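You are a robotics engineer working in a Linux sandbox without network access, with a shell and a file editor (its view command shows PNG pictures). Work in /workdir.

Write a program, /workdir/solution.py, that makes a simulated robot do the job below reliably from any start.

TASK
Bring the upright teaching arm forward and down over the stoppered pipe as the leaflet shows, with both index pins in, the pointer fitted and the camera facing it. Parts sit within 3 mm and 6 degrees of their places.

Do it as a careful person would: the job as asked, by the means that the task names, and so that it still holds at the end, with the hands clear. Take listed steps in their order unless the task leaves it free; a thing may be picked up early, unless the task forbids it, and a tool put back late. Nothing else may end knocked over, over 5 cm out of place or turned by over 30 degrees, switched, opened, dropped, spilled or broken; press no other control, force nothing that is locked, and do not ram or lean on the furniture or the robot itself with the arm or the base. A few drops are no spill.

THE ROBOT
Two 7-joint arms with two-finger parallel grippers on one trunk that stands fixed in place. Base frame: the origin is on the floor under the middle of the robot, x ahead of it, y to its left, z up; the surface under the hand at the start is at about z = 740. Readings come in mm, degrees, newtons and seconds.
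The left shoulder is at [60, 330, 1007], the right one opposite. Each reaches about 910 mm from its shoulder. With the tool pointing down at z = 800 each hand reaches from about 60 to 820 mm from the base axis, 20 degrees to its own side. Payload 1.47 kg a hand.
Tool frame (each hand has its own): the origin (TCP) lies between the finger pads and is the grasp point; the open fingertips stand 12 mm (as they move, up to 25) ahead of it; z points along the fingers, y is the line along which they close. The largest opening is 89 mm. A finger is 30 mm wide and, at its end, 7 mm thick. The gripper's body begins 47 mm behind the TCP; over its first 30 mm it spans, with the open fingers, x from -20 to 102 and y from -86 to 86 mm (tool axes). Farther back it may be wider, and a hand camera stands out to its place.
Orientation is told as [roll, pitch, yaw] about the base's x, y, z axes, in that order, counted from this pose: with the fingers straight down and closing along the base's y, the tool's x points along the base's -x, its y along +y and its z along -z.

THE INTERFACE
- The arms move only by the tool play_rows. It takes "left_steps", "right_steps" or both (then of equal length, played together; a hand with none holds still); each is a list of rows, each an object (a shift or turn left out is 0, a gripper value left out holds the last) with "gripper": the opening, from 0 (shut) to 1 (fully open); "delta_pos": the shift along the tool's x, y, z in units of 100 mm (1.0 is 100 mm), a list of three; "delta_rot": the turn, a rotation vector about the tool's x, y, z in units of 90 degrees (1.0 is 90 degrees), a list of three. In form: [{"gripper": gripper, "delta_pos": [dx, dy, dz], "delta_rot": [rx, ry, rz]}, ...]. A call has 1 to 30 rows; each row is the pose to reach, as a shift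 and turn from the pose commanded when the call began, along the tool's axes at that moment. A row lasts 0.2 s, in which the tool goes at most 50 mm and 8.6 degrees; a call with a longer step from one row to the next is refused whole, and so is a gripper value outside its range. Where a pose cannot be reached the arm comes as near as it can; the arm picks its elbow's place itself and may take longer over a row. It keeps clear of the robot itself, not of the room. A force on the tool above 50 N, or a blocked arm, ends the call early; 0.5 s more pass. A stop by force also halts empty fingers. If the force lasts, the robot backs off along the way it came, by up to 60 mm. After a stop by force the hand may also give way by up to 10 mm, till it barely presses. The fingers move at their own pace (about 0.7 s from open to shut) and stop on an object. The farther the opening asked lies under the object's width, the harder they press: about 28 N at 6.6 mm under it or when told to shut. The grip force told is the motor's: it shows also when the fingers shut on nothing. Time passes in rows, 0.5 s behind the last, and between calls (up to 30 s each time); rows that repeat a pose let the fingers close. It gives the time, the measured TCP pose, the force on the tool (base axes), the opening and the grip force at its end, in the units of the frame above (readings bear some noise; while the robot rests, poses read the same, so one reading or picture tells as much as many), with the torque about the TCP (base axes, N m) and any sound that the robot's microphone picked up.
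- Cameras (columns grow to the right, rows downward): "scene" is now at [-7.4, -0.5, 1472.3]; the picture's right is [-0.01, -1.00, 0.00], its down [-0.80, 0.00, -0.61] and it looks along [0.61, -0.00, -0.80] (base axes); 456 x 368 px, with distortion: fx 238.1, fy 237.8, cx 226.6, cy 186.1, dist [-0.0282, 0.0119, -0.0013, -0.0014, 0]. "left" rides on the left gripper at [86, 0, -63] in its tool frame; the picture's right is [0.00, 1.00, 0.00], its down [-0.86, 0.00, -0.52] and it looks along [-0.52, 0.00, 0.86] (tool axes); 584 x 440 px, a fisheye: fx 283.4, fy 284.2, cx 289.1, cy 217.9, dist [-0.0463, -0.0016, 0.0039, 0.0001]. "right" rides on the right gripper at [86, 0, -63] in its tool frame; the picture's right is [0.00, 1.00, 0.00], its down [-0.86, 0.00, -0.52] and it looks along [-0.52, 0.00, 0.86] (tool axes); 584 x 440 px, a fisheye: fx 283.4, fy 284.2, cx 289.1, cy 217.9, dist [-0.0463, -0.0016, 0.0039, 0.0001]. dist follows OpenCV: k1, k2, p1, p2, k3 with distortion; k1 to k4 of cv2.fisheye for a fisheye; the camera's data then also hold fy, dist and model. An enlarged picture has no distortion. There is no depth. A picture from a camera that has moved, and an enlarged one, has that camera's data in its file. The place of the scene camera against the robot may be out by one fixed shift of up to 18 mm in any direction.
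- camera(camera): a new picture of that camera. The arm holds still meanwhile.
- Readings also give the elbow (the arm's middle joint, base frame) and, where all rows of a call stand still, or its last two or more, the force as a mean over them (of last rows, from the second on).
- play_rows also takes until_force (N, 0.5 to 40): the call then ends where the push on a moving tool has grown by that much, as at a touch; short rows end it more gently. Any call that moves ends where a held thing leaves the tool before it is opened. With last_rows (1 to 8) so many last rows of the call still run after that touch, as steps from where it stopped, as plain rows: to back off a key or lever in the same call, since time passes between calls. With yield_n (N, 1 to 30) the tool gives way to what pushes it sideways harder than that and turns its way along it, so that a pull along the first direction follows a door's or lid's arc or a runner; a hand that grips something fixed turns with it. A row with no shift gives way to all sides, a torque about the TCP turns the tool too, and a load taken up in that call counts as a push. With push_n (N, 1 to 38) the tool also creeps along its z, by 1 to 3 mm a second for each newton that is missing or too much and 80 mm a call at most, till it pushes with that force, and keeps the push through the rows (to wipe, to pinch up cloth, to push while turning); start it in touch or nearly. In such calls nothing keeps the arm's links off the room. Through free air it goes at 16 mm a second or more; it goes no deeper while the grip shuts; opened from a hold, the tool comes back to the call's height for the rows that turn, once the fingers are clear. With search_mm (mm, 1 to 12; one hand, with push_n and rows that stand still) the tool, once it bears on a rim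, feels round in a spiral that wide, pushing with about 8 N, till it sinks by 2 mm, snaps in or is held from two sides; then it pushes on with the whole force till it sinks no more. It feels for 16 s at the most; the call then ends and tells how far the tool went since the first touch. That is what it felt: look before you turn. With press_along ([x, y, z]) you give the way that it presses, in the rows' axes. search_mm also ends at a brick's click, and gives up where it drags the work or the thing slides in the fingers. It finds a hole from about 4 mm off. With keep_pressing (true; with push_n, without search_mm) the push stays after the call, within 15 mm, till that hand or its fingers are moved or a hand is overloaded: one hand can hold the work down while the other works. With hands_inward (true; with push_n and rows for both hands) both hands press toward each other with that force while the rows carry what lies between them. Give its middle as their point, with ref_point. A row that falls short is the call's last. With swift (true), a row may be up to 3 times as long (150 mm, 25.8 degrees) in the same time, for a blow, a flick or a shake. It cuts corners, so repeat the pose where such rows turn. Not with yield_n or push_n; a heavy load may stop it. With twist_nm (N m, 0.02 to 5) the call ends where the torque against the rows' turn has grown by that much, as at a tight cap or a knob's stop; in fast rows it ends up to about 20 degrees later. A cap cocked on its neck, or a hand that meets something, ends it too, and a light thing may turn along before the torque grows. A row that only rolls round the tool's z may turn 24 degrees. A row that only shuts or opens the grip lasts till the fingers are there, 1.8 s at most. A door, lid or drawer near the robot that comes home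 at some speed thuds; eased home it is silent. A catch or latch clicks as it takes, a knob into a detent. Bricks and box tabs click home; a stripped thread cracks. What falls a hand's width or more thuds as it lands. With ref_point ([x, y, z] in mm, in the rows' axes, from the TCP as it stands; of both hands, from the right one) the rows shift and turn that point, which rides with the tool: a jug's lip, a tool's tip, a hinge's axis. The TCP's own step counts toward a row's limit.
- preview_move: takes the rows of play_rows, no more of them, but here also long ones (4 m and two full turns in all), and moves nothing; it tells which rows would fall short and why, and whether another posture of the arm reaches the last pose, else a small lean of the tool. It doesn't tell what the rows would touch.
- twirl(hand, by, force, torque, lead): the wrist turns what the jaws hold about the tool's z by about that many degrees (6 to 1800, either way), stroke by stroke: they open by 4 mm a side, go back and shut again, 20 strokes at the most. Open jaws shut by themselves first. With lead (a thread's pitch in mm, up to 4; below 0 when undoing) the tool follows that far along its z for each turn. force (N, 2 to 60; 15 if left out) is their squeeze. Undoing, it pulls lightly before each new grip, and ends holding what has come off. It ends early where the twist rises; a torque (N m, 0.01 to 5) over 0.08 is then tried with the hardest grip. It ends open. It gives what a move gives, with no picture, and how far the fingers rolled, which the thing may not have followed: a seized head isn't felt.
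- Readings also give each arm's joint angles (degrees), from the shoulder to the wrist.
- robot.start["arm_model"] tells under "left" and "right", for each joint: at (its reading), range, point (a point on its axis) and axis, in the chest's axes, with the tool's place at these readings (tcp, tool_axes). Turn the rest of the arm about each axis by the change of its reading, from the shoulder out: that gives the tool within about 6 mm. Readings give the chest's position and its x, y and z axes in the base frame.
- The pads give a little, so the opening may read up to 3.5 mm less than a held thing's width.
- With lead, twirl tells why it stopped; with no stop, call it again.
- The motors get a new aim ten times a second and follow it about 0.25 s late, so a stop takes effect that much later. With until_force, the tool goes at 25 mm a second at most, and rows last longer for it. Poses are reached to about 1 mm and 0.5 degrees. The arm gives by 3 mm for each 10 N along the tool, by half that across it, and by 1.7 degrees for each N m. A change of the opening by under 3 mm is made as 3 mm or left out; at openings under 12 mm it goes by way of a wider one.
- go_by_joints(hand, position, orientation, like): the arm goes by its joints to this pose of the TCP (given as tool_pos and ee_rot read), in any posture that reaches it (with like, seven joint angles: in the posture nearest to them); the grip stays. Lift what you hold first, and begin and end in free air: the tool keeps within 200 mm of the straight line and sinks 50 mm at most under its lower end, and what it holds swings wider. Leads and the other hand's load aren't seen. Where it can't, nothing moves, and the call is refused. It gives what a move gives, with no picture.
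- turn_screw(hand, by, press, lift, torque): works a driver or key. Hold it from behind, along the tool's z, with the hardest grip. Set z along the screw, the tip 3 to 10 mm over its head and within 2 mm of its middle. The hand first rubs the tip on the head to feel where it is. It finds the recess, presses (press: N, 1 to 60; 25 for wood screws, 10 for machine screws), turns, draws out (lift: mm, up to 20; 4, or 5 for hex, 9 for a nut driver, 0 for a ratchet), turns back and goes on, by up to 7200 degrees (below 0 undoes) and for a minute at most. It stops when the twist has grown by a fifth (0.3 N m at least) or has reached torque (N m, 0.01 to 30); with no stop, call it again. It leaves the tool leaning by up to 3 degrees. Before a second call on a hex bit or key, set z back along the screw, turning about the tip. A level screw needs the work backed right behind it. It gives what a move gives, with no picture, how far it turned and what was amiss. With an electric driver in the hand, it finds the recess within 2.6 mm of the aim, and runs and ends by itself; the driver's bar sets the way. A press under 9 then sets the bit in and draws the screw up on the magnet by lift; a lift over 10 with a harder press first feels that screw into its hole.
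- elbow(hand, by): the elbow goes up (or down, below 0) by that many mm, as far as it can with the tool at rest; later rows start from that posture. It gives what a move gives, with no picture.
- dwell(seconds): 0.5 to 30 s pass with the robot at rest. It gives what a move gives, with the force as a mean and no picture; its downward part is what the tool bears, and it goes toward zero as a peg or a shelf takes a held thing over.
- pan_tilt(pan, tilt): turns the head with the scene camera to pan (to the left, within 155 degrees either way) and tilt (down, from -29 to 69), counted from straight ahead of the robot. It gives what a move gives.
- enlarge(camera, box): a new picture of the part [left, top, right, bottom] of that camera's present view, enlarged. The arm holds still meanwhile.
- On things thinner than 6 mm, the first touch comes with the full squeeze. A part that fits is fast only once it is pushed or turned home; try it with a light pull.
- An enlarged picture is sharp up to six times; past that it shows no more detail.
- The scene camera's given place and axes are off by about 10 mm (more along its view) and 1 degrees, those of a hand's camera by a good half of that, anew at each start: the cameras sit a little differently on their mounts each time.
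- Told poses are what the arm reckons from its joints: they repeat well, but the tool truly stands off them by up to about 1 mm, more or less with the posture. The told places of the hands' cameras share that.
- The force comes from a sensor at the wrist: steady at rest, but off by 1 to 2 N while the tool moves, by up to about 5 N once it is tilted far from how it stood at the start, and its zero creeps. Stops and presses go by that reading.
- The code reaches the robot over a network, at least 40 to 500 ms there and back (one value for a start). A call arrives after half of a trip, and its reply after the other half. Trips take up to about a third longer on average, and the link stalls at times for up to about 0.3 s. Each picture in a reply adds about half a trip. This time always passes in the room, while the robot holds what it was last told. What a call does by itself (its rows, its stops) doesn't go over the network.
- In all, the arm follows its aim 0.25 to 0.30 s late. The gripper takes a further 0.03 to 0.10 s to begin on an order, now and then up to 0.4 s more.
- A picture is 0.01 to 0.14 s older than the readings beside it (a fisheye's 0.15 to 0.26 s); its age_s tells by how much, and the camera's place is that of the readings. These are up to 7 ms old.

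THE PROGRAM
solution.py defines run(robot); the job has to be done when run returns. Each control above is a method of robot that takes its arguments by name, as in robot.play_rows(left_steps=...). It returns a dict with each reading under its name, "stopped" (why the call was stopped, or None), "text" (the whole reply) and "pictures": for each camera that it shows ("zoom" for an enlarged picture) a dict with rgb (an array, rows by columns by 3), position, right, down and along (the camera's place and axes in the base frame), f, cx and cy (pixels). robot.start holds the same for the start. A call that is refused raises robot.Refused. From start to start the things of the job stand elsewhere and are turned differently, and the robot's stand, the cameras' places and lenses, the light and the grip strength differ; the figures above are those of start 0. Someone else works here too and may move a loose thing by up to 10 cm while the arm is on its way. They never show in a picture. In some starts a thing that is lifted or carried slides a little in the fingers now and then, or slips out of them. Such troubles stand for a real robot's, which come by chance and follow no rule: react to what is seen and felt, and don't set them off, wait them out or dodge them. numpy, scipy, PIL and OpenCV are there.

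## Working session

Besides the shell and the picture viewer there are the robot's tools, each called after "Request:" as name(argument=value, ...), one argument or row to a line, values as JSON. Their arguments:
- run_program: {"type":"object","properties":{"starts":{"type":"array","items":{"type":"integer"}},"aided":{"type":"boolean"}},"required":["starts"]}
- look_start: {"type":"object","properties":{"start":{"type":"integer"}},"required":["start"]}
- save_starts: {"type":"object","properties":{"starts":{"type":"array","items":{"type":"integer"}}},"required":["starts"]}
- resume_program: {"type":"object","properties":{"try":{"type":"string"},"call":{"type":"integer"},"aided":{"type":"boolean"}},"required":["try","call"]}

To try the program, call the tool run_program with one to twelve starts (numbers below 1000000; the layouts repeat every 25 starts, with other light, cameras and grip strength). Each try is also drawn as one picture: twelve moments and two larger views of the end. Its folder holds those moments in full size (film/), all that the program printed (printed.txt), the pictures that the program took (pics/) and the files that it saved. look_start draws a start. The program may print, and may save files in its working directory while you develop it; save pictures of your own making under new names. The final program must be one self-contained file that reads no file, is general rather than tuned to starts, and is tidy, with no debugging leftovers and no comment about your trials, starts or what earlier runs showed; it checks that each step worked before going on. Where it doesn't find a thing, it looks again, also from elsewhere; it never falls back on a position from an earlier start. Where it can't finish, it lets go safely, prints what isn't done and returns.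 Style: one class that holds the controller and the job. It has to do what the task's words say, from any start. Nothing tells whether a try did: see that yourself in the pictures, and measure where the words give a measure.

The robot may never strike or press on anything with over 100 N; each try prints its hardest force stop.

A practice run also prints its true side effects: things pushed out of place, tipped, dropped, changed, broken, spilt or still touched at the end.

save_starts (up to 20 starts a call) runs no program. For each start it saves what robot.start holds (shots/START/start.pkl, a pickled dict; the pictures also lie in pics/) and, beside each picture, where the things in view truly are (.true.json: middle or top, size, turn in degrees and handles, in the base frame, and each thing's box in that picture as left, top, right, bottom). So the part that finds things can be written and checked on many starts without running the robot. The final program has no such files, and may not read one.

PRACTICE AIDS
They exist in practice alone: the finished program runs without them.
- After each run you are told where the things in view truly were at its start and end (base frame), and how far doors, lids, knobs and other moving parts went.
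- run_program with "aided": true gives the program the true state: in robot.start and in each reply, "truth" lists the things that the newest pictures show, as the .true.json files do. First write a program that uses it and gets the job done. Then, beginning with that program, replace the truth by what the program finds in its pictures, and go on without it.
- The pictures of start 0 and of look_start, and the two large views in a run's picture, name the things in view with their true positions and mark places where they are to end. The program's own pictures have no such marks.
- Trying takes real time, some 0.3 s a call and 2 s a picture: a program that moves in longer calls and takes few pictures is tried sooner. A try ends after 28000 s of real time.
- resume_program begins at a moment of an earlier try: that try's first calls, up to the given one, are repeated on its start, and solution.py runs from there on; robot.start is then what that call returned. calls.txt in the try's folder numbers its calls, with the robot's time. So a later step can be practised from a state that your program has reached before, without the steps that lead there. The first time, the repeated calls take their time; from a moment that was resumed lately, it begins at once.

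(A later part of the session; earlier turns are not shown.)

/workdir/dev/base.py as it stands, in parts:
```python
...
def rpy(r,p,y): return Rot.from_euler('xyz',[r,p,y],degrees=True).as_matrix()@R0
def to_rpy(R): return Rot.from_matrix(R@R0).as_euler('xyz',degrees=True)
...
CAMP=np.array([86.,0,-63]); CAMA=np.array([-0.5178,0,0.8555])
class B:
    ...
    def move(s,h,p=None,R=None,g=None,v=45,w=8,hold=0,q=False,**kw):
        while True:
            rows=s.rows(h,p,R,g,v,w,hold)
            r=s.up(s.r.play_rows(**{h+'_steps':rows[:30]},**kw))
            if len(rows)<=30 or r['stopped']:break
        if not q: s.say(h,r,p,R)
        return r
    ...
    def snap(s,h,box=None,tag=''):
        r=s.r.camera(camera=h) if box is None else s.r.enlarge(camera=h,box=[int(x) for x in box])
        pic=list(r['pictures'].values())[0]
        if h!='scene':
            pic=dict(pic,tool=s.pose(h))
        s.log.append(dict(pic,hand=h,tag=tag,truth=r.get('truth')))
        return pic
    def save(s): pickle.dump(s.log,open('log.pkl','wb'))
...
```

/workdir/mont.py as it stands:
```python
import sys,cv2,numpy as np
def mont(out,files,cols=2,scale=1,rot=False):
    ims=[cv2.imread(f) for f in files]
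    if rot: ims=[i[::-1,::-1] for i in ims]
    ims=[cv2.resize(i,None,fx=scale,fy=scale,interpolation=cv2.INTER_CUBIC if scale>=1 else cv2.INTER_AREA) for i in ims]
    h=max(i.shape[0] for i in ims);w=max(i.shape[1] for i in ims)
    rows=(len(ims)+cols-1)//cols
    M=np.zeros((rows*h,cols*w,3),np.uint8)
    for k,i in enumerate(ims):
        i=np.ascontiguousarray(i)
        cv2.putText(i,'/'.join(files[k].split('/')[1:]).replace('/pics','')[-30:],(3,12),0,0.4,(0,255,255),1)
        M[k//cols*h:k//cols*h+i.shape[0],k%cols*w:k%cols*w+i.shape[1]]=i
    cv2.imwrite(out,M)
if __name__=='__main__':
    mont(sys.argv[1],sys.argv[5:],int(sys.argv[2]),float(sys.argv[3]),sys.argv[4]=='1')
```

View /workdir/m.png

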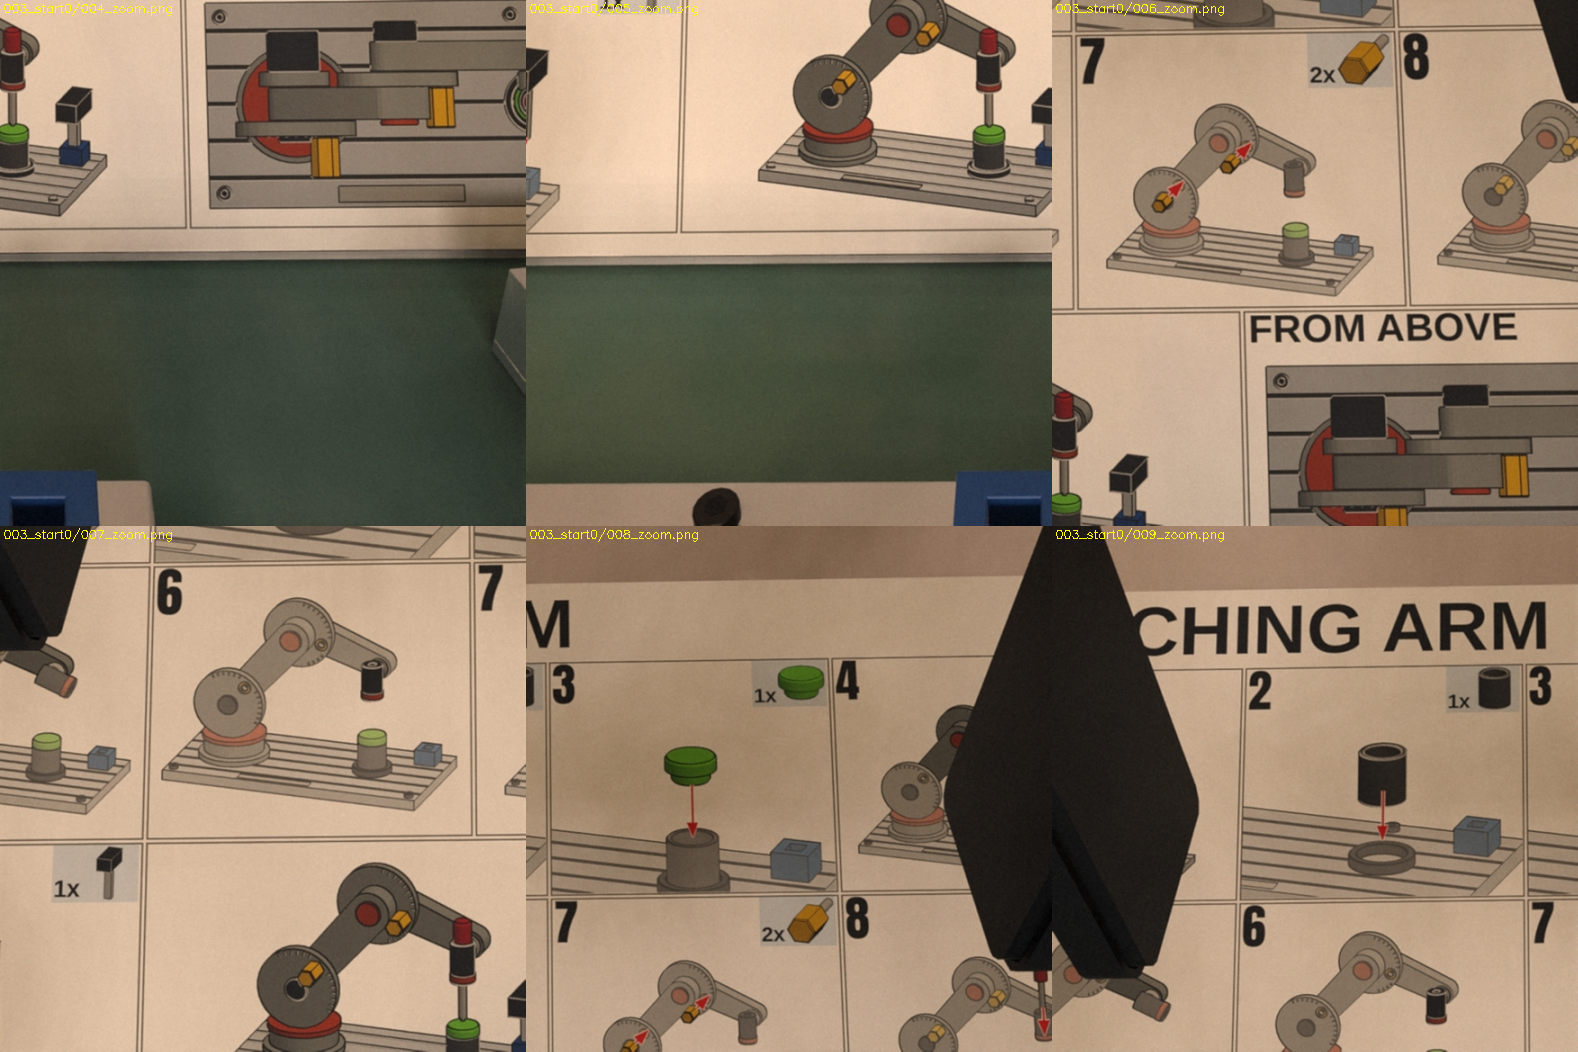

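View /workdir/m2.png

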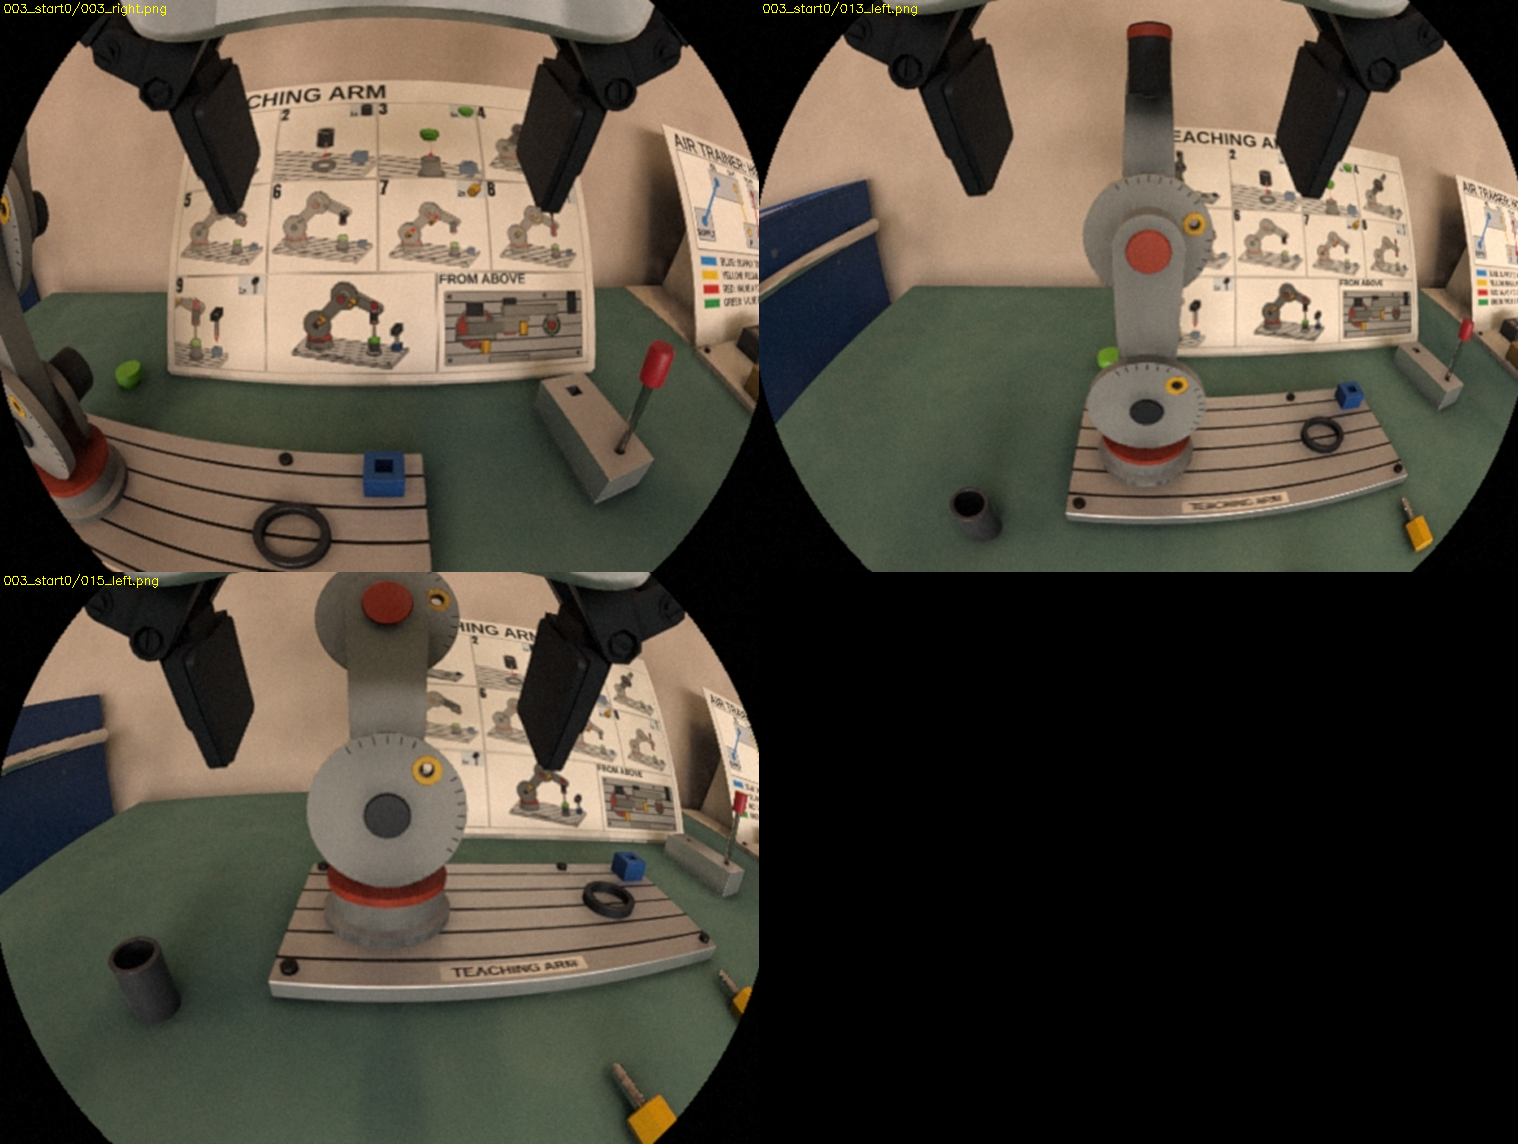

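```bash
cd /workdir; cat >> dev/base.py <<'E'
def project(pic,P):
    P=np.atleast_2d(P)-np.array(pic['position'])
    x,y,z=P@np.array(pic['right']),P@np.array(pic['down']),P@np.array(pic['along'])
    f=pic['f'];fy=pic.get('fy',f)
    if pic.get('model')=='fisheye':
        r=np.hypot(x,y)+1e-9;t=np.arctan2(r,z);k=pic['dist']
        td=t*(1+k[0]*t**2+k[1]*t**4+k[2]*t**6+k[3]*t**8);u,v=x/r*td,y/r*td
    else:
        u,v=x/z,y/z
        if pic.get('model')=='radial':
            k1,k2,p1,p2,k3=pic['dist'];r2=u*u+v*v;d=1+k1*r2+k2*r2**2+k3*r2**3
            u,v=u*d+2*p1*u*v+p2*(r2+2*u*u),v*d+p1*(r2+2*v*v)+2*p2*u*v
    return np.c_[f*u+pic['cx'],fy*v+pic['cy']]
def look_pose(T,yaw,pitch,dist,roll=0):
    R=rpy(0,0,yaw)@Rot.from_euler('yx',[pitch,roll],degrees=True).as_matrix()
    return np.array(T,float)-R@CAMA*dist-R@CAMP,R
def zoom_at(b,h,full,P,size):
    uv=project(full,P)[0];d=np.linalg.norm(np.array(P)-full['position']);r=max(size/2/d*full['f'],45)
    H,W=full['rgb'].shape[:2]
    box=[max(0,uv[0]-r),max(0,uv[1]-r),min(W,uv[0]+r),min(H,uv[1]+r)]
    if box[2]-box[0]<20 or box[3]-box[1]<20: return None
    return b.snap(h,box)
E
cat > dev/e2.py <<'E'
def run(robot):
    b=B(robot)
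    b.move('right',[350,-350,1100],rpy(0,0,-20))
    h='left'
    for T,yaw,pitch,d in[((623,60,820),0,-10,330),((623,60,850),0,-35,300),((623,80,850),-35,-25,300),((623,80,850),-60,-30,300),((623,40,800),30,-15,340),((623,20,780),50,0,340),((623,-60,760),20,10,230),((623,-60,760),70,25,230),((623,-60,760),120,25,240)]:
        p,R=look_pose(T,yaw,pitch,d); print(p.round())
        b.move(h,p,R,hold=2)
        f=b.snap(h)
        for P,s in(((610,110,815),130),((623,110,932),110),((623,110,1030),110),((650,-80,760),150)):
            zoom_at(b,h,f,P,s)
    b.save()
E
python3 - <<'E'
exec(open('/workdir/dev/base.py').read())
for T,yaw,pitch,d in[((623,60,820),0,-10,330),((623,60,850),0,-35,300),((623,80,850),-35,-25,300),((623,80,850),-60,-30,300),((623,40,800),30,-15,340),((623,20,780),50,0,340),((623,-60,760),20,10,230),((623,-60,760),70,25,230),((623,-60,760),120,25,240)]:
    p,R=look_pose(T,yaw,pitch,d); print(p.round(),to_rpy(R).round(),(R@CAMA).round(2))
E
```

```text
[ 501.   60. 1021.] [  0. -10.   0.] [ 0.66  0.   -0.75]
[455.  60. 969.] [  0. -35.   0.] [ 0.91  0.   -0.4 ]
[504. 163. 996.] [  0. -25. -35.] [ 0.68 -0.48 -0.56]
[545. 216. 983.] [  0. -30. -60.] [ 0.44 -0.76 -0.48]
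[497. -33. 997.] [  0. -15.  30.] [ 0.62  0.36 -0.69]
[ 565.  -49. 1008.] [ 0.  0. 50.] [ 0.33  0.4  -0.86]
[614. -63. 897.] [ 0. 10. 20.] [ 0.34  0.12 -0.93]
[632. -35. 895.] [ 0. 25. 70.] [ 0.04  0.1  -0.99]
[610. -38. 905.] [  0.  25. 120.] [-0.05  0.09 -0.99]
```

```bash
cd /workdir; cat > dev/e2.py <<'E'
def run(robot):
    b=B(robot)
    b.move('right',[350,-350,1100],rpy(0,0,-20))
    h='left'
    for T,yaw,pitch,d in[((623,60,820),0,-10,330),((623,60,850),0,-35,300),((623,80,850),-35,-25,300),((623,80,850),-60,-30,300),((623,80,850),0,-35,330),((623,40,800),30,-15,340),((623,20,780),50,0,360)]:
        p,R=look_pose(T,yaw,pitch,d)
        b.move(h,p,R,hold=2)
        f=b.snap(h)
        for P,s in(((610,110,815),130),((623,110,932),110),((623,110,1030),110),((650,-80,760),150)):
            zoom_at(b,h,f,P,s)
    b.move('left',[350,300,1100],rpy(0,0,20))
    h='right'
    for T,yaw,pitch,d in[((623,-60,760),0,10,260),((623,-60,760),-60,25,260),((623,-60,760),-130,25,260),((623,-60,760),-200,15,260),((623,0,780),-270,0,280),((623,110,900),-270,-30,300)]:
        p,R=look_pose(T,yaw,pitch,d)
        b.move(h,p,R,hold=2)
        f=b.snap(h)
        for P,s in(((610,110,815),130),((623,110,932),110),((623,110,1030),110),((650,-80,760),150)):
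            zoom_at(b,h,f,P,s)
    b.save()
E
cat dev/base.py dev/e2.py > solution.py
```

```text
(no output)
```

Request:
run_program(
  starts=[0],
  aided=true,
)

```text
start 0: the program ran to its end; ended at 39 s after 77 calls; force stops 0; side effects: none; picture: runs/004_start0/film.png
truly, at the start (base frame, mm): index pin middle [465.0, 4.0, 748.0], turned -79.0 degrees; index pin middle [504.0, -114.0, 748.0], turned -91.0 degrees; practice pipe middle [535.0, 235.0, 758.0], turned 150.0 degrees; pipe stopper middle [761.0, 150.0, 748.0], turned -145.0 degrees; mast camera middle [401.0, -145.0, 752.0], turned -157.0 degrees; teach pointer middle [659.0, -262.0, 797.0], turned -83.0 degrees; teaching wrist middle [627.0, 110.0, 1039.0], turned to -0.0 degrees (shut -10.0, open 95.0); teaching forearm middle [657.0, 110.0, 973.0], turned to -0.0 degrees (shut -10.0, open 95.0); teaching upper arm middle [628.0, 110.0, 896.0], turned to -0.0 degrees (shut -10.0, open 55.0)
truly, at the end (base frame, mm): index pin middle [465.0, 4.0, 748.0], turned -79.0 degrees; index pin middle [504.0, -114.0, 748.0], turned -91.0 degrees; practice pipe middle [535.0, 235.0, 758.0], turned 150.0 degrees; pipe stopper middle [761.0, 150.0, 748.0], turned -145.0 degrees; mast camera middle [401.0, -145.0, 752.0], turned -157.0 degrees; teach pointer middle [659.0, -262.0, 797.0], turned -83.0 degrees; teaching wrist middle [627.0, 110.0, 1039.0], turned to -0.0 degrees (shut -10.0, open 95.0); teaching forearm middle [657.0, 110.0, 973.0], turned to -0.0 degrees (shut -10.0, open 95.0); teaching upper arm middle [628.0, 110.0, 896.0], turned to -0.0 degrees (shut -10.0, open 55.0); arm leaflet middle [877.0, -100.0, 873.0], turned -90.0 degrees; tool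 holder middle [692.0, -258.0, 754.0], turned -83.0 degrees
truly, parts that move: teaching wrist turns from -10 (shut) to 95 (open) degrees: -0 at the start, -0 to -0 on the way, -0 at the end; teaching forearm turns from -10 (shut) to 95 (open) degrees: -0 at the start, -0 to -0 on the way, -0 at the end; teaching upper arm turns from -10 (shut) to 55 (open) degrees: -0 at the start, -0 to -0 on the way, -0 at the end
0, -360.0]
t14 left [427.7, 80.4, 979.3] [0.2, -35.1, -0.2]  err [ 0.   0.4 -1.7] rerr 0.2 F [0.3, 0.3, -1.0] T [-0.03, -0.04, -0.01] op 88.9 0.0 J [132, -73, -61, 140, -92, 98, -86]  left joints allow a turn about the tool's z of: [90.0, -260.0]
t17 left [496.6, -33.3, 996.7] [0.0, -14.9, 29.8]  err [ 0.  -0.3 -0.1] rerr 0.2 F [0.2, 0.4, -0.2] T [-0.06, 0.04, -0.01] op 88.9 0.0 J [169, -64, -78, 90, -78, 106, -70]  left joints allow a turn about the tool's z of: [100.0, -250.0]
t19 left [532.9, -47.6, 1013.9] [-0.6, -6.1, 42.0]  err [-25.6   9.3 -11.1] rerr 10.1 F [0.0, 0.2, -0.2] T [-0.04, 0.0, 0.0] op 88.9 0.1 J [176, -57, -91, 72, -64, 101, -69]  left hand out of reach, approached as far as the arm can: row 3 (row 3: joint 1 at its end (1 is at the shoulder); short by 11.0 mm and 4.0 degrees) left joints allow a turn about the tool's z of: [100.0, -240.0]
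t21 left [350.2, 300.9, 1099.1] [-0.3, -0.4, 20.1]  err [ 0.2  0.9 -0.9] rerr 0.5 F [0.2, 0.1, -0.2] T [-0.01, 0.04, -0.01] op 88.9 0.1 J [107, -78, -38, 121, -46, 123, -93]  left joints allow a turn about the tool's z of: [110.0, -360.0]
t24 right [603.4, -59.6, 926.2] [0.2, 10.0, 0.0]  err [0.6 0.4 0.7] rerr 0.2 F [0.7, -0.3, 0.4] T [0.05, 0.08, 0.0] op 88.9 0.0 J [45, 41, -32, 69, 24, 85, -166]  right joints allow a turn about the tool's z of: [360.0, -10.0]
t27 right [634.4, -80.4, 924.8] [-0.2, 25.1, -60.1]  err [-0.3 -0.2 -0.2] rerr 0.2 F [0.0, -0.1, -0.1] T [0.02, 0.0, 0.03] op 88.9 0.1 J [36, 43, -34, 69, 46, 87, -121]  right joints allow a turn about the tool's z of: [300.0, -60.0]
t30 right [607.6, -77.8, 925.0] [-0.2, 25.2, -129.9]  err [-0.4  0.1 -0. ] rerr 0.3 F [0.2, -0.2, -0.3] T [0.05, 0.04, 0.04] op 88.9 0.1 J [69, 23, -52, 111, 48, 40, -61]  right joints allow a turn about the tool's z of: [240.0, -120.0]
t34 right [628.7, -62.2, 926.8] [0.4, 15.3, 159.9]  err [ 0.3 -0.2  0.2] rerr 0.5 F [0.4, 0.1, -0.2] T [0.0, 0.05, -0.02] op 88.9 0.1 J [79, 48, -70, 91, 40, 60, 25]  right joints allow a turn about the tool's z of: [160.0, -220.0]
t37 right [623.2, -58.7, 956.1] [0.1, 0.0, 90.1]  err [ 0.2  0.3 -0.4] rerr 0.1 F [0.4, 0.0, 0.0] T [0.0, 0.05, 0.0] op 88.9 0.0 J [66, 54, -73, 72, 51, 88, 91]  right joints allow a turn about the tool's z of: [90.0, -280.0]
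t39 right [622.8, -47.2, 1033.5] [0.0, -30.0, 90.0]  err [-0.2 -0.3  0.5] rerr 0.0 F [0.2, -0.2, -0.1] T [0.04, 0.04, 0.04] op 88.9 0.0 J [61, 38, -67, 80, 65, 87, 83]  right joints allow a turn about the tool's z of: [90.0, -260.0]
```

```bash
cd /workdir; head -5 runs/004_start0/printed.txt | cut -c1-260; P=runs/004_start0/pics; python3 mont.py m2.png 4 0.7 1 $(ls $P/*right.png $P/*left.png| grep -v 000_); ls $P/*.png | xargs -n1 basename | tr '\n' ' '
```

```text
t2 right [350.2, -350.0, 1099.6] [0.1, -0.2, -19.9]  err [ 0.2  0.  -0.4] rerr 0.2 F [0.4, 0.3, 0.0] T [-0.03, 0.08, 0.0] op 88.9 0.0 J [42, -44, -29, 126, -20, 94, -141]  right joints allow a turn about the tool's z of: [360.0, -100.0]
t4 left [501.5, 60.7, 1021.3] [-0.1, -10.0, -0.1]  err [0.2 0.7 0.1] rerr 0.2 F [0.4, 0.4, -0.5] T [-0.06, 0.06, -0.01] op 88.9 0.1 J [66, 1, -32, 109, -5, 62, -144]  left joints allow a turn about the tool's z of: [30.0, -320.0]
t6 left [455.2, 59.6, 968.7] [0.2, -35.2, 0.1]  err [ 0.1 -0.4 -0.2] rerr 0.3 F [0.3, 0.3, -0.9] T [-0.02, -0.04, -0.02] op 88.9 0.0 J [62, -13, -21, 139, -50, 36, -102]  left joints allow a turn about the tool's z of: [70.0, -280.0]
t8 left [504.9, 162.4, 996.7] [0.0, -24.9, -35.0]  err [ 0.4 -0.6  0.5] rerr 0.1 F [-0.4, 0.5, -0.1] T [-0.08, -0.05, -0.02] op 88.9 0.1 J [80, -29, -58, 135, -30, 39, -174]  left joints allow a turn about the tool's z of: [20.0, -360.0]
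t11 left [535.7, 206.2, 986.0] [-0.5, -29.1, -54.5]  err [-8.9 -9.7  3. ] rerr 5.3 F [-0.9, 0.7, 0.0] T [-0.08, -0.12, 0.02] op 88.9 0.0 J [114, -98, -61, 126, -82, 90, -175]  left hand out of reach, approached as far as the arm can: row 4 (row 4: joint 7 at i
000_left.png 000_right.png 000_scene.png 003_left.png 004_zoom.png 005_zoom.png 006_zoom.png 007_zoom.png 010_left.png 011_zoom.png 012_zoom.png 013_zoom.png 014_zoom.png 016_left.png 017_zoom.png 018_zoom.png 019_zoom.png 020_zoom.png 023_left.png 024_zoom.png 025_zoom.png 026_zoom.png 027_zoom.png 029_left.png 030_zoom.png 031_zoom.png 032_zoom.png 033_zoom.png 036_left.png 037_zoom.png 038_zoom.png 039_zoom.png 040_zoom.png 042_left.png 043_zoom.png 044_zoom.png 045_zoom.png 046_zoom.png 050_right.png 051_zoom.png 052_zoom.png 053_zoom.png 054_zoom.png 056_right.png 057_zoom.png 058_zoom.png 059_zoom.png 062_right.png 063_zoom.png 064_zoom.png 065_zoom.png 067_right.png 068_zoom.png 069_zoom.png 070_zoom.png 071_zoom.png 074_right.png 075_zoom.png 076_zoom.png 077_zoom.png 079_right.png 080_zoom.png 081_zoom.png 082_zoom.png 083_zoom.png 
```

View /workdir/m2.png

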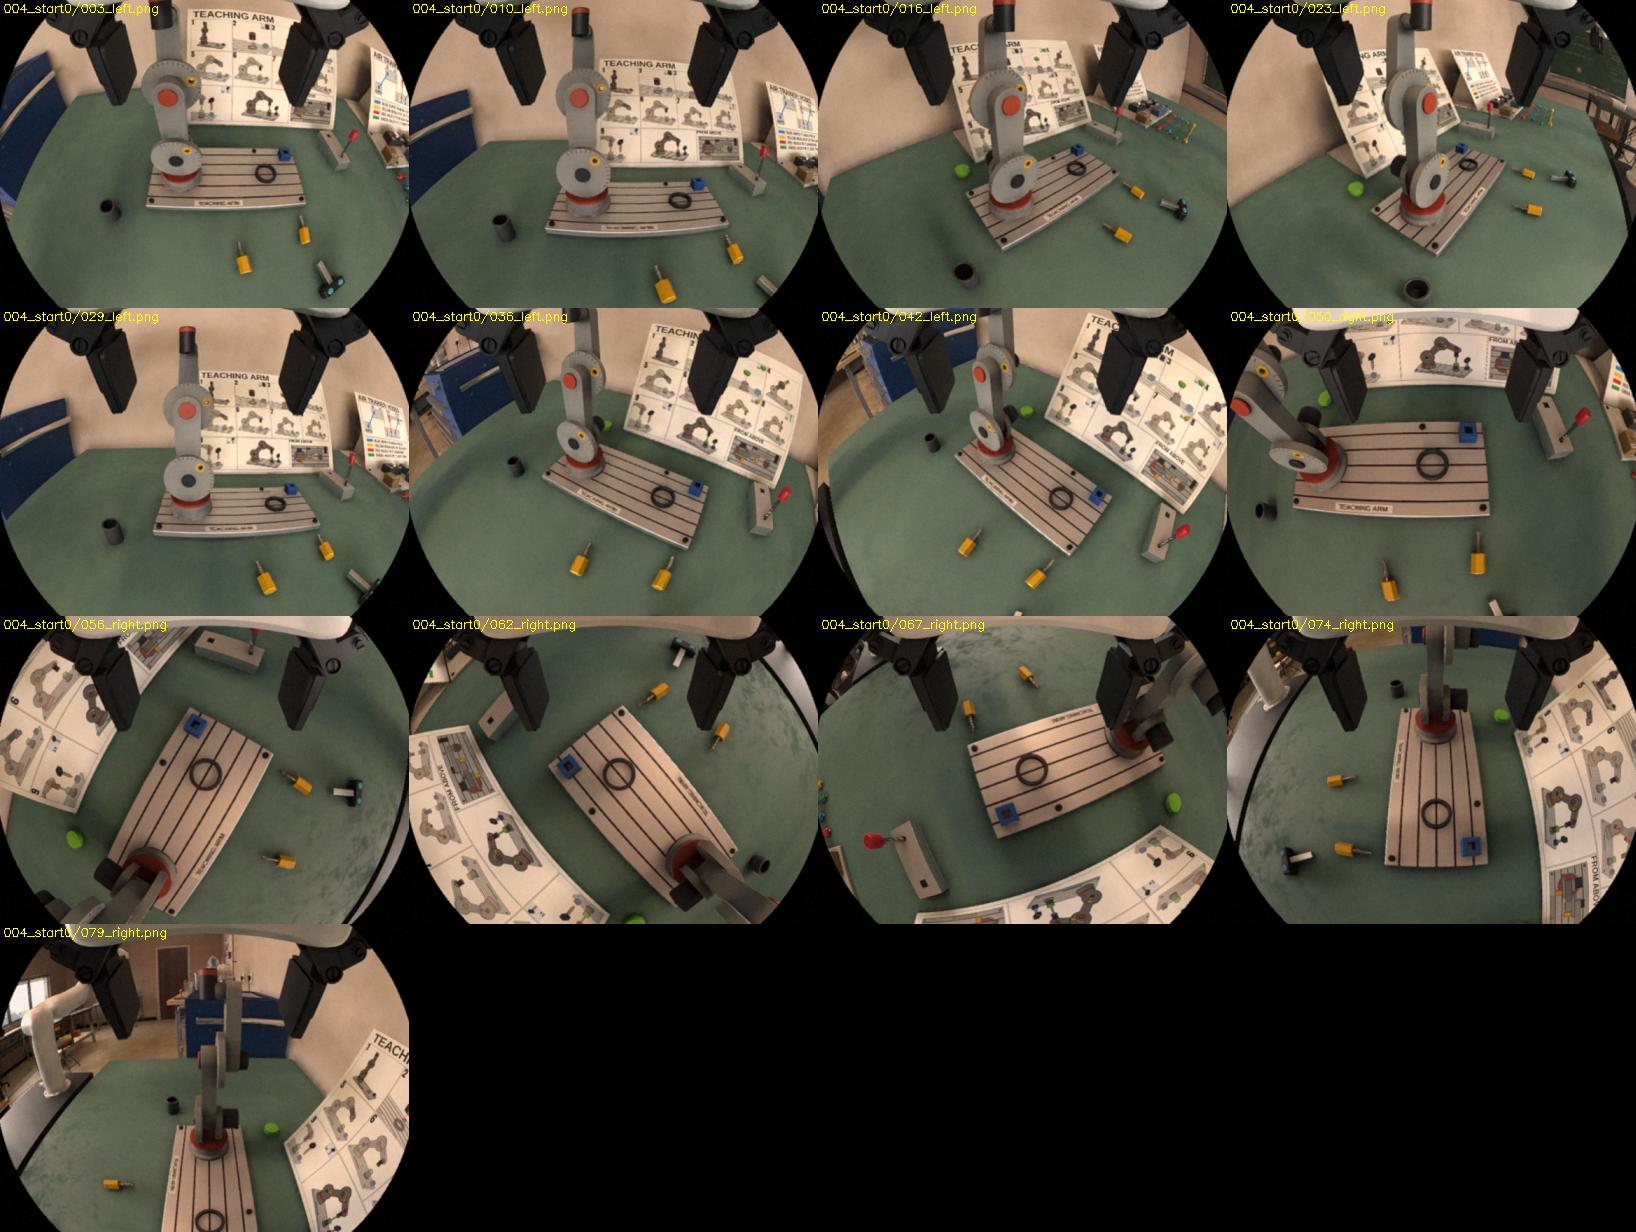

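```bash
cd /workdir; P=runs/004_start0/pics; python3 mont.py m2.png 3 0.9 1 $P/{011,012,013,080,081,082,024,025,053}_zoom.png
```

```text
(no output)
```

View /workdir/m2.png

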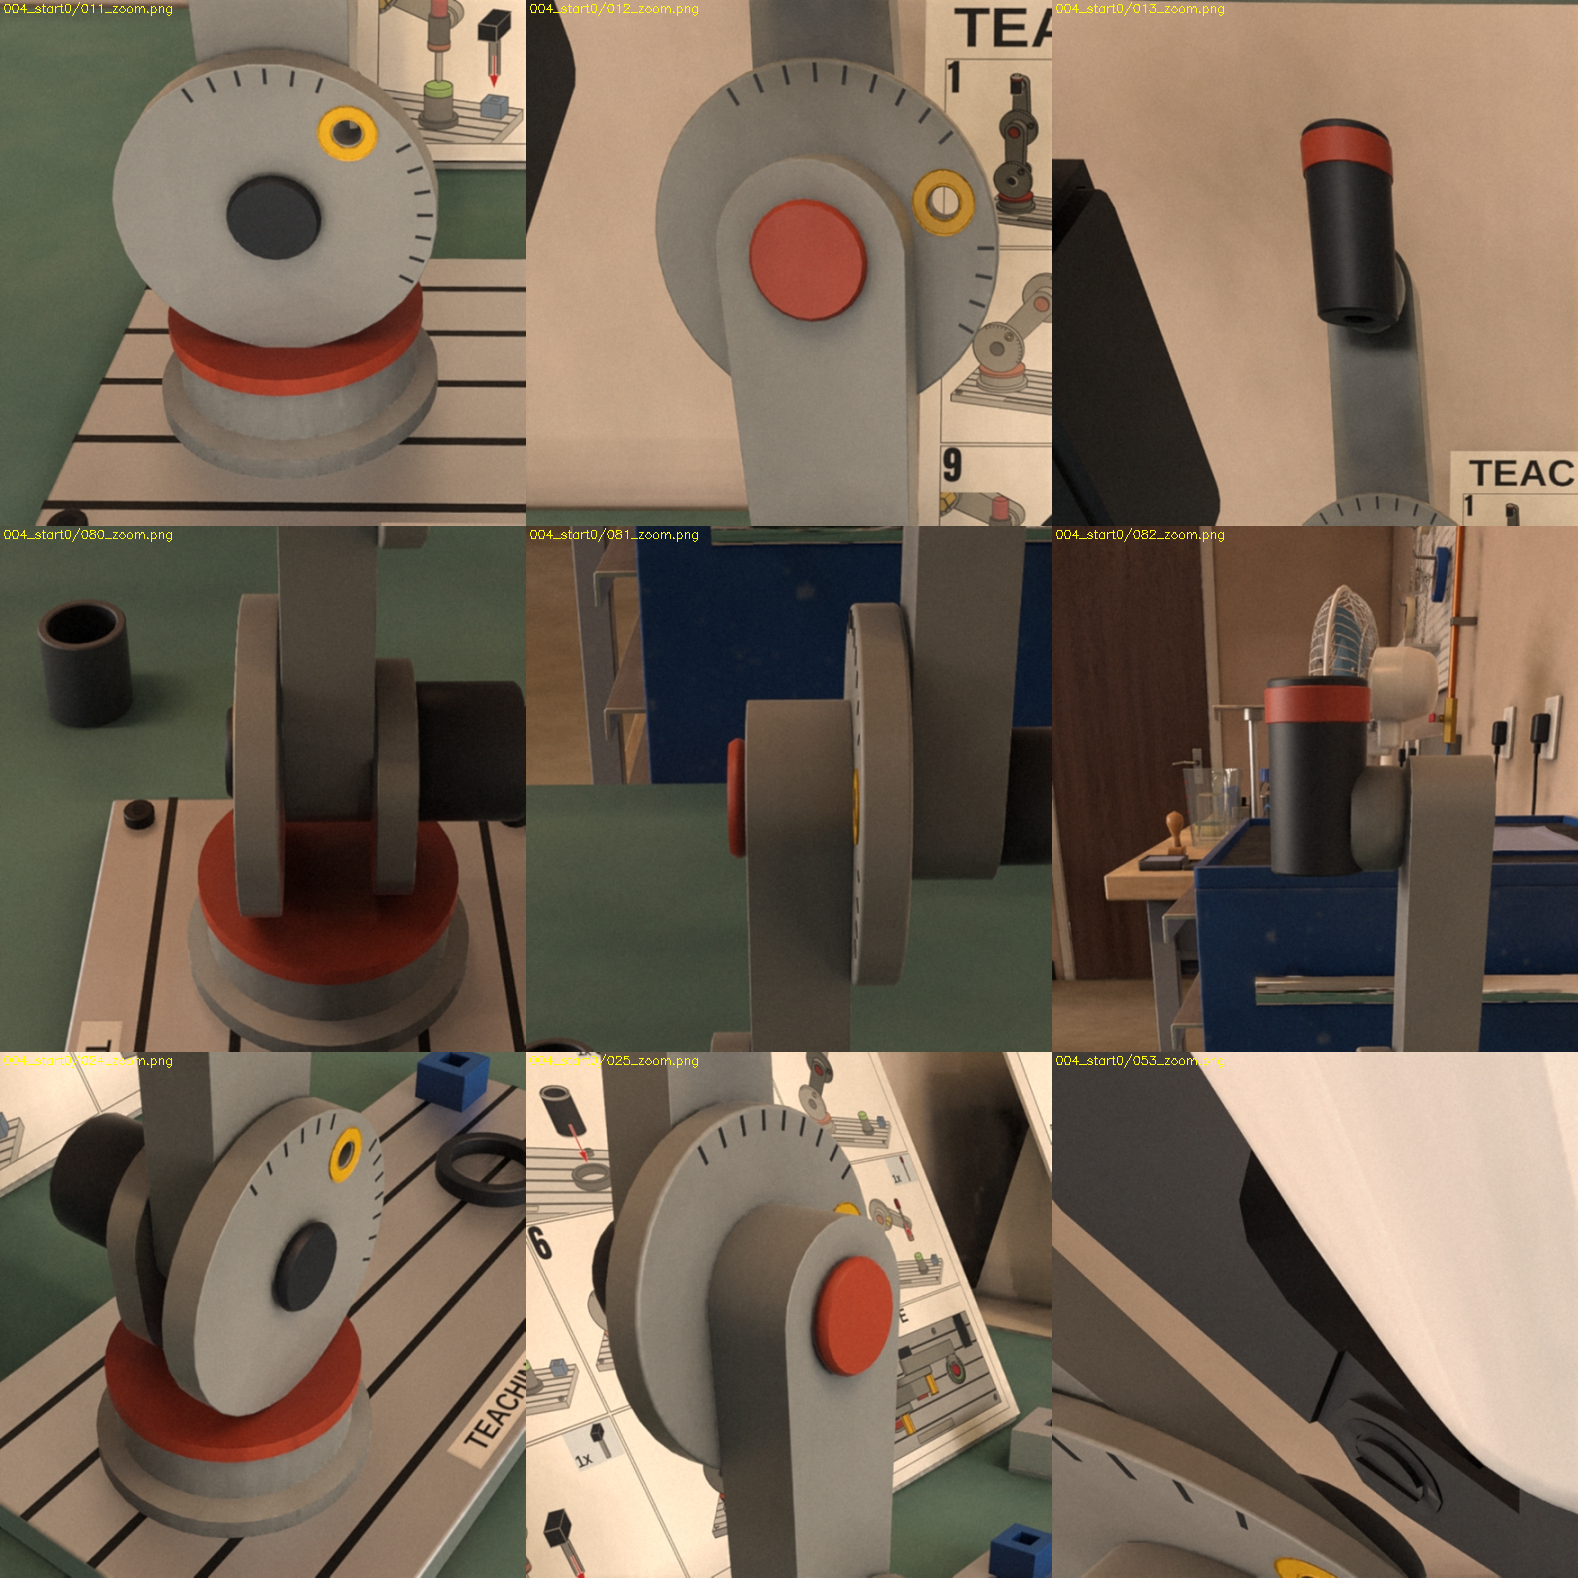

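```bash
cd /workdir; cat > dev/geo.py <<'E'
exec(open('/workdir/dev/base.py').read())
from scipy.optimize import least_squares
def rays(pic,uv):
    uv=np.atleast_2d(uv).astype(float)
    u=(uv[:,0]-pic['cx'])/pic['f'];v=(uv[:,1]-pic['cy'])/pic.get('fy',pic['f'])
    if pic.get('model')=='fisheye':
        td=np.hypot(u,v)+1e-9;t=td.copy();k=pic['dist']
        for _ in range(10): t=td/(1+k[0]*t**2+k[1]*t**4+k[2]*t**6+k[3]*t**8)
        d=np.c_[u/td*np.sin(t),v/td*np.sin(t),np.cos(t)]
    else:
        d=np.c_[u,v,np.ones_like(u)];d/=np.linalg.norm(d,axis=1)[:,None]
    return d@np.array([pic['right'],pic['down'],pic['along']])
def corr(pic,c):
    R=pic['tool'][1];dR=R@Rot.from_rotvec(np.radians(c[3:])).as_matrix()@R.T
    q=dict(pic);q['position']=np.array(pic['position'])+R@c[:3]
    for k in('right','down','along'):q[k]=dR@np.array(pic[k])
    return q
def ortho(pic,o,u,v,w,h,s):
    # o = top-left corner; u right, v down; s px/mm
    X,Y=np.meshgrid(np.arange(int(w*s))/s,np.arange(int(h*s))/s)
    P=np.array(o,float)+X.reshape(-1,1)*np.array(u,float)+Y.reshape(-1,1)*np.array(v,float)
    uv=project(pic,P).astype(np.float32).reshape(X.shape+(2,))
    return cv2.remap(pic['rgb'],uv[...,0],uv[...,1],cv2.INTER_CUBIC)
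def tri(pics,uvs):
    A=np.zeros((3,3));b=np.zeros(3)
    for p,uv in zip(pics,uvs):
        d=rays(p,uv)[0];M=np.eye(3)-np.outer(d,d);A+=M;b+=M@np.array(p['position'])
    return np.linalg.solve(A,b)
def sv(f,im): cv2.imwrite(f,np.ascontiguousarray(im[...,::-1]))
E
cat > dev/ba.py <<'E'
exec(open('/workdir/dev/geo.py').read())
L=pickle.load(open('runs/004_start0/log.pkl','rb'))
print({k:v for k,v in L[1].items() if k not in('rgb','truth')})
sift=cv2.SIFT_create(contrastThreshold=0.02,enable_precise_upscale=True)
out={}
for h in('left','right'):
    ps=[p for p in L if p['hand']==h]
    F=[]
    for p in ps:
        g=cv2.cvtColor(p['rgb'],cv2.COLOR_RGB2GRAY);k,d=sift.detectAndCompute(g,None);F.append((np.array([x.pt for x in k]),d))
    M=[]
    for i in range(len(ps)):
        for j in range(i):
            bl=np.array(ps[i]['position'])-ps[j]['position']
            if np.linalg.norm(bl)<20 or F[i][1] is None or F[j][1] is None or len(F[j][0])<3:continue
            m=[a for a,b in cv2.BFMatcher().knnMatch(F[i][1],F[j][1],k=2) if a.distance<0.7*b.distance]
            if not m: continue
            a=F[i][0][[x.queryIdx for x in m]];b=F[j][0][[x.trainIdx for x in m]]
            M.append((i,j,a,b))
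    def res(c):
        q=[corr(p,c) for p in ps];r=[]
        for i,j,a,b in M:
            da,db=rays(q[i],a),rays(q[j],b);bl=q[i]['position']-q[j]['position']
            e=np.cross(da,db)@bl/np.sqrt((np.cross(da,bl)**2).sum(1)+(np.cross(db,bl)**2).sum(1))
            r.append(e*1000)
        return np.concatenate(r)
    c=np.zeros(6)
    for fs in(10,3,1):
        c=least_squares(res,c,loss='cauchy',f_scale=fs).x
    r=res(c);print(h,c.round(2),len(r),np.median(abs(r)),np.median(abs(res(c*0))));out[h]=c
pickle.dump(out,open('dev/he0.pkl','wb'))
E
python3 dev/ba.py
```

```text
{'position': array([ 403.9,   60.4, 1069.3]), 'right': array([1.2e-03, 1.0e+00, 3.0e-04]), 'down': array([ 0.7528, -0.0011,  0.6582]), 'along': array([ 6.582e-01, -6.000e-04, -7.528e-01]), 'f': 1388.2, 'cx': 67.6, 'cy': 350.5, 'age_s': 0.225, 'tool': (array([ 501.5,   60.7, 1021.3]), array([[-0.98480625,  0.0020484 ,  0.1736446 ],
       [ 0.00171881,  0.99999642, -0.0020484 ],
       [-0.17364818, -0.00171881, -0.98480625]])), 'hand': 'left', 'tag': ''}
left [ 0.41 -0.58  3.49  0.    0.64 -0.45] 19722 78.04700784522254 78.18586227927534
right [ 0.15  1.89 -1.22 -0.45  0.07  0.09] 7671 98.09241653054941 98.68053988184725
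```

```bash
cd /workdir; cat >> dev/ba.py <<'E'
    print(np.histogram(abs(r),[0,.5,1,2,4,8,16,1e4])[0],np.histogram(abs(res(c*0)),[0,.5,1,2,4,8,16,1e4])[0])
E
python3 dev/ba.py | tail -2
cat > dev/o1.py <<'E'
exec(open('/workdir/dev/geo.py').read())
L=pickle.load(open('runs/004_start0/log.pkl','rb'));he=pickle.load(open('dev/he0.pkl','rb'))
L=[corr(p,he[p['hand']]) for p in L]
for i,p in enumerate(L):
    if p.get('model'):print(i,p['hand'],p['position'].round(1),p['along'].round(2))
def blob(p,m,near,rad=60):
    uv=project(p,near)[0]
    n,l,st,c=cv2.connectedComponentsWithStats(m.astype(np.uint8))
    ok=[i for i in range(1,n) if st[i,4]>150 and np.linalg.norm(c[i]-uv)<rad]
    if not ok:return None
    i=max(ok,key=lambda i:st[i,4]);cs=max(cv2.findContours((l==i).astype(np.uint8),0,1)[0],key=len)
    return cv2.fitEllipse(cs)
for name,near,f in(('ysh',(601,92,843),lambda h:(h[...,0]>14)&(h[...,0]<30)&(h[...,1]>150)),('yel',(635,83,942),lambda h:(h[...,0]>14)&(h[...,0]<30)&(h[...,1]>150)),('red',(609,110,932),lambda h:(h[...,0]<9)&(h[...,1]>140))):
    ps=[];uvs=[];E=[]
    for p in L:
        if p.get('model') or p['hand']!='left':continue
        e=blob(p,f(cv2.cvtColor(p['rgb'],cv2.COLOR_RGB2HSV)),near)
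        if e:ps.append(p);uvs.append(e[0]);E.append(e)
    P=tri(ps,uvs);print(name,P.round(2))
    for p,e in zip(ps,E):
        d=(P-p['position'])@p['along'];print('  ',((project(p,P)[0]-e[0])*d/p['f']).round(2),(np.array(e[1])*d/p['f']).round(1))
E
python3 dev/o1.py
```

```text
0 left [ 404.1   59.8 1065.8] [ 0.65  0.   -0.76]
5 left [348.2  57.7 968.5] [ 0.91  0.01 -0.41]
10 left [ 418.2  220.8 1015.5] [ 0.68 -0.47 -0.57]
15 left [473.3 290.9 996.9] [ 0.5  -0.7  -0.51]
20 left [320.7  79.2 979.4] [ 0.91  0.   -0.41]
25 left [ 409.   -83.6 1033.2] [ 0.62  0.36 -0.7 ]
30 left [ 462.1 -109.9 1065. ] [ 0.45  0.4  -0.8 ]
35 right [ 529.3  -60.  1003.7] [ 0.36  0.01 -0.93]
40 right [ 610.8  -37.5 1019.3] [ 0.05 -0.09 -0.99]
44 right [ 641.7  -42.  1019.7] [-0.06 -0.08 -0.99]
48 right [ 690.2  -88.1 1011.2] [-0.26  0.08 -0.96]
53 right [ 621.6 -147.  1019.7] [-0.01  0.52 -0.86]
57 right [ 620.4 -156.2 1045.5] [-0.01  0.88 -0.48]
ysh [599.31  89.82 846.84]
   [-0.01  0.13] [ 9.8 14.8]
   [ 0.55 -0.14] [13.3 14.8]
   [-0.05 -0.16] [ 9.7 14.7]
   [-0.04  0.28] [ 6.7 14.8]
   [-0.2   0.16] [ 6.8 14.9]
   [ 0.07 -0.2 ] [13.4 14.7]
   [-0.1   0.08] [ 9.  15.1]
   [-0.25 -0.06] [ 6.4 15.3]
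yel [631.35  80.19 945.74]
   [-0.41  0.69] [13.8 14.8]
   [0.15 1.14] [14.5 15.5]
   [-0.1  -0.26] [10.5 12.4]
   [-0.34 -4.25] [2.7 6.5]
   [-0.43  1.34] [14.6 15.2]
   [0.16 1.09] [11.5 16.4]
   [0.18 0.48] [ 9.1 16.6]
red [608.46 108.96 934.47]
   [-0.05 -0.16] [22.2 26.6]
   [ 0.54 -0.15] [25.  27.2]
   [-0.08  0.04] [21.9 26. ]
   [-0.06  0.56] [16.6 26.3]
   [0.14 0.08] [25.3 26.5]
   [-0.09  0.02] [18.7 28.6]
   [-0.31 -0.41] [15.  29.1]  File "/workdir/dev/ba.py", line 32
    print(np.histogram(abs(r),[0,.5,1,2,4,8,16,1e4])[0],np.histogram(abs(res(c*0)),[0,.5,1,2,4,8,16,1e4])[0])
IndentationError: unexpected indent
```

```bash
cd /workdir; cat >> dev/geo.py <<'E'
def grid(im,o2,sg,s,step=10):
    im=np.ascontiguousarray(im).copy();H,W=im.shape[:2];ov=im.copy()
    for ax,N in((0,W),(1,H)):
        a=o2[ax];b=a+sg[ax]*N/s
        for t in np.arange(np.ceil(min(a,b)/step)*step,max(a,b),step):
            q=int(round((t-a)*sg[ax]*s))
            if ax==0:cv2.line(ov,(q,0),(q,H),(0,255,255),1);cv2.putText(im,'%d'%t,(q+2,10),0,.35,(255,255,0));cv2.putText(ov,'%d'%t,(q+2,10),0,.35,(255,255,0))
            else:cv2.line(ov,(0,q),(W,q),(0,255,255),1);cv2.putText(im,'%d'%t,(0,q-2),0,.35,(255,255,0));cv2.putText(ov,'%d'%t,(0,q-2),0,.35,(255,255,0))
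    return cv2.addWeighted(im,.7,ov,.3,0)
E
cat > dev/o2.py <<'E'
exec(open('/workdir/dev/geo.py').read())
L=pickle.load(open('runs/004_start0/log.pkl','rb'));he=pickle.load(open('dev/he0.pkl','rb'))
L=[corr(p,he[p['hand']]) for p in L]
a=grid(ortho(L[35],(700,170,752),(0,-1,0),(-1,0,0),320,150,3),(170,700),(-1,-1),3)
b=grid(ortho(L[39],(700,0,752),(0,-1,0),(-1,0,0),150,150,5),(0,700),(-1,-1),5)
c=grid(ortho(L[56],(700,0,752),(0,-1,0),(-1,0,0),150,150,5),(0,700),(-1,-1),5)
M=np.zeros((1200,1500,3),np.uint8);M[:450,:960]=a;M[450:,:750]=b;M[450:,750:]=c
sv('m.png',M)
E
python3 dev/o2.py
```

```text
(no output)
```

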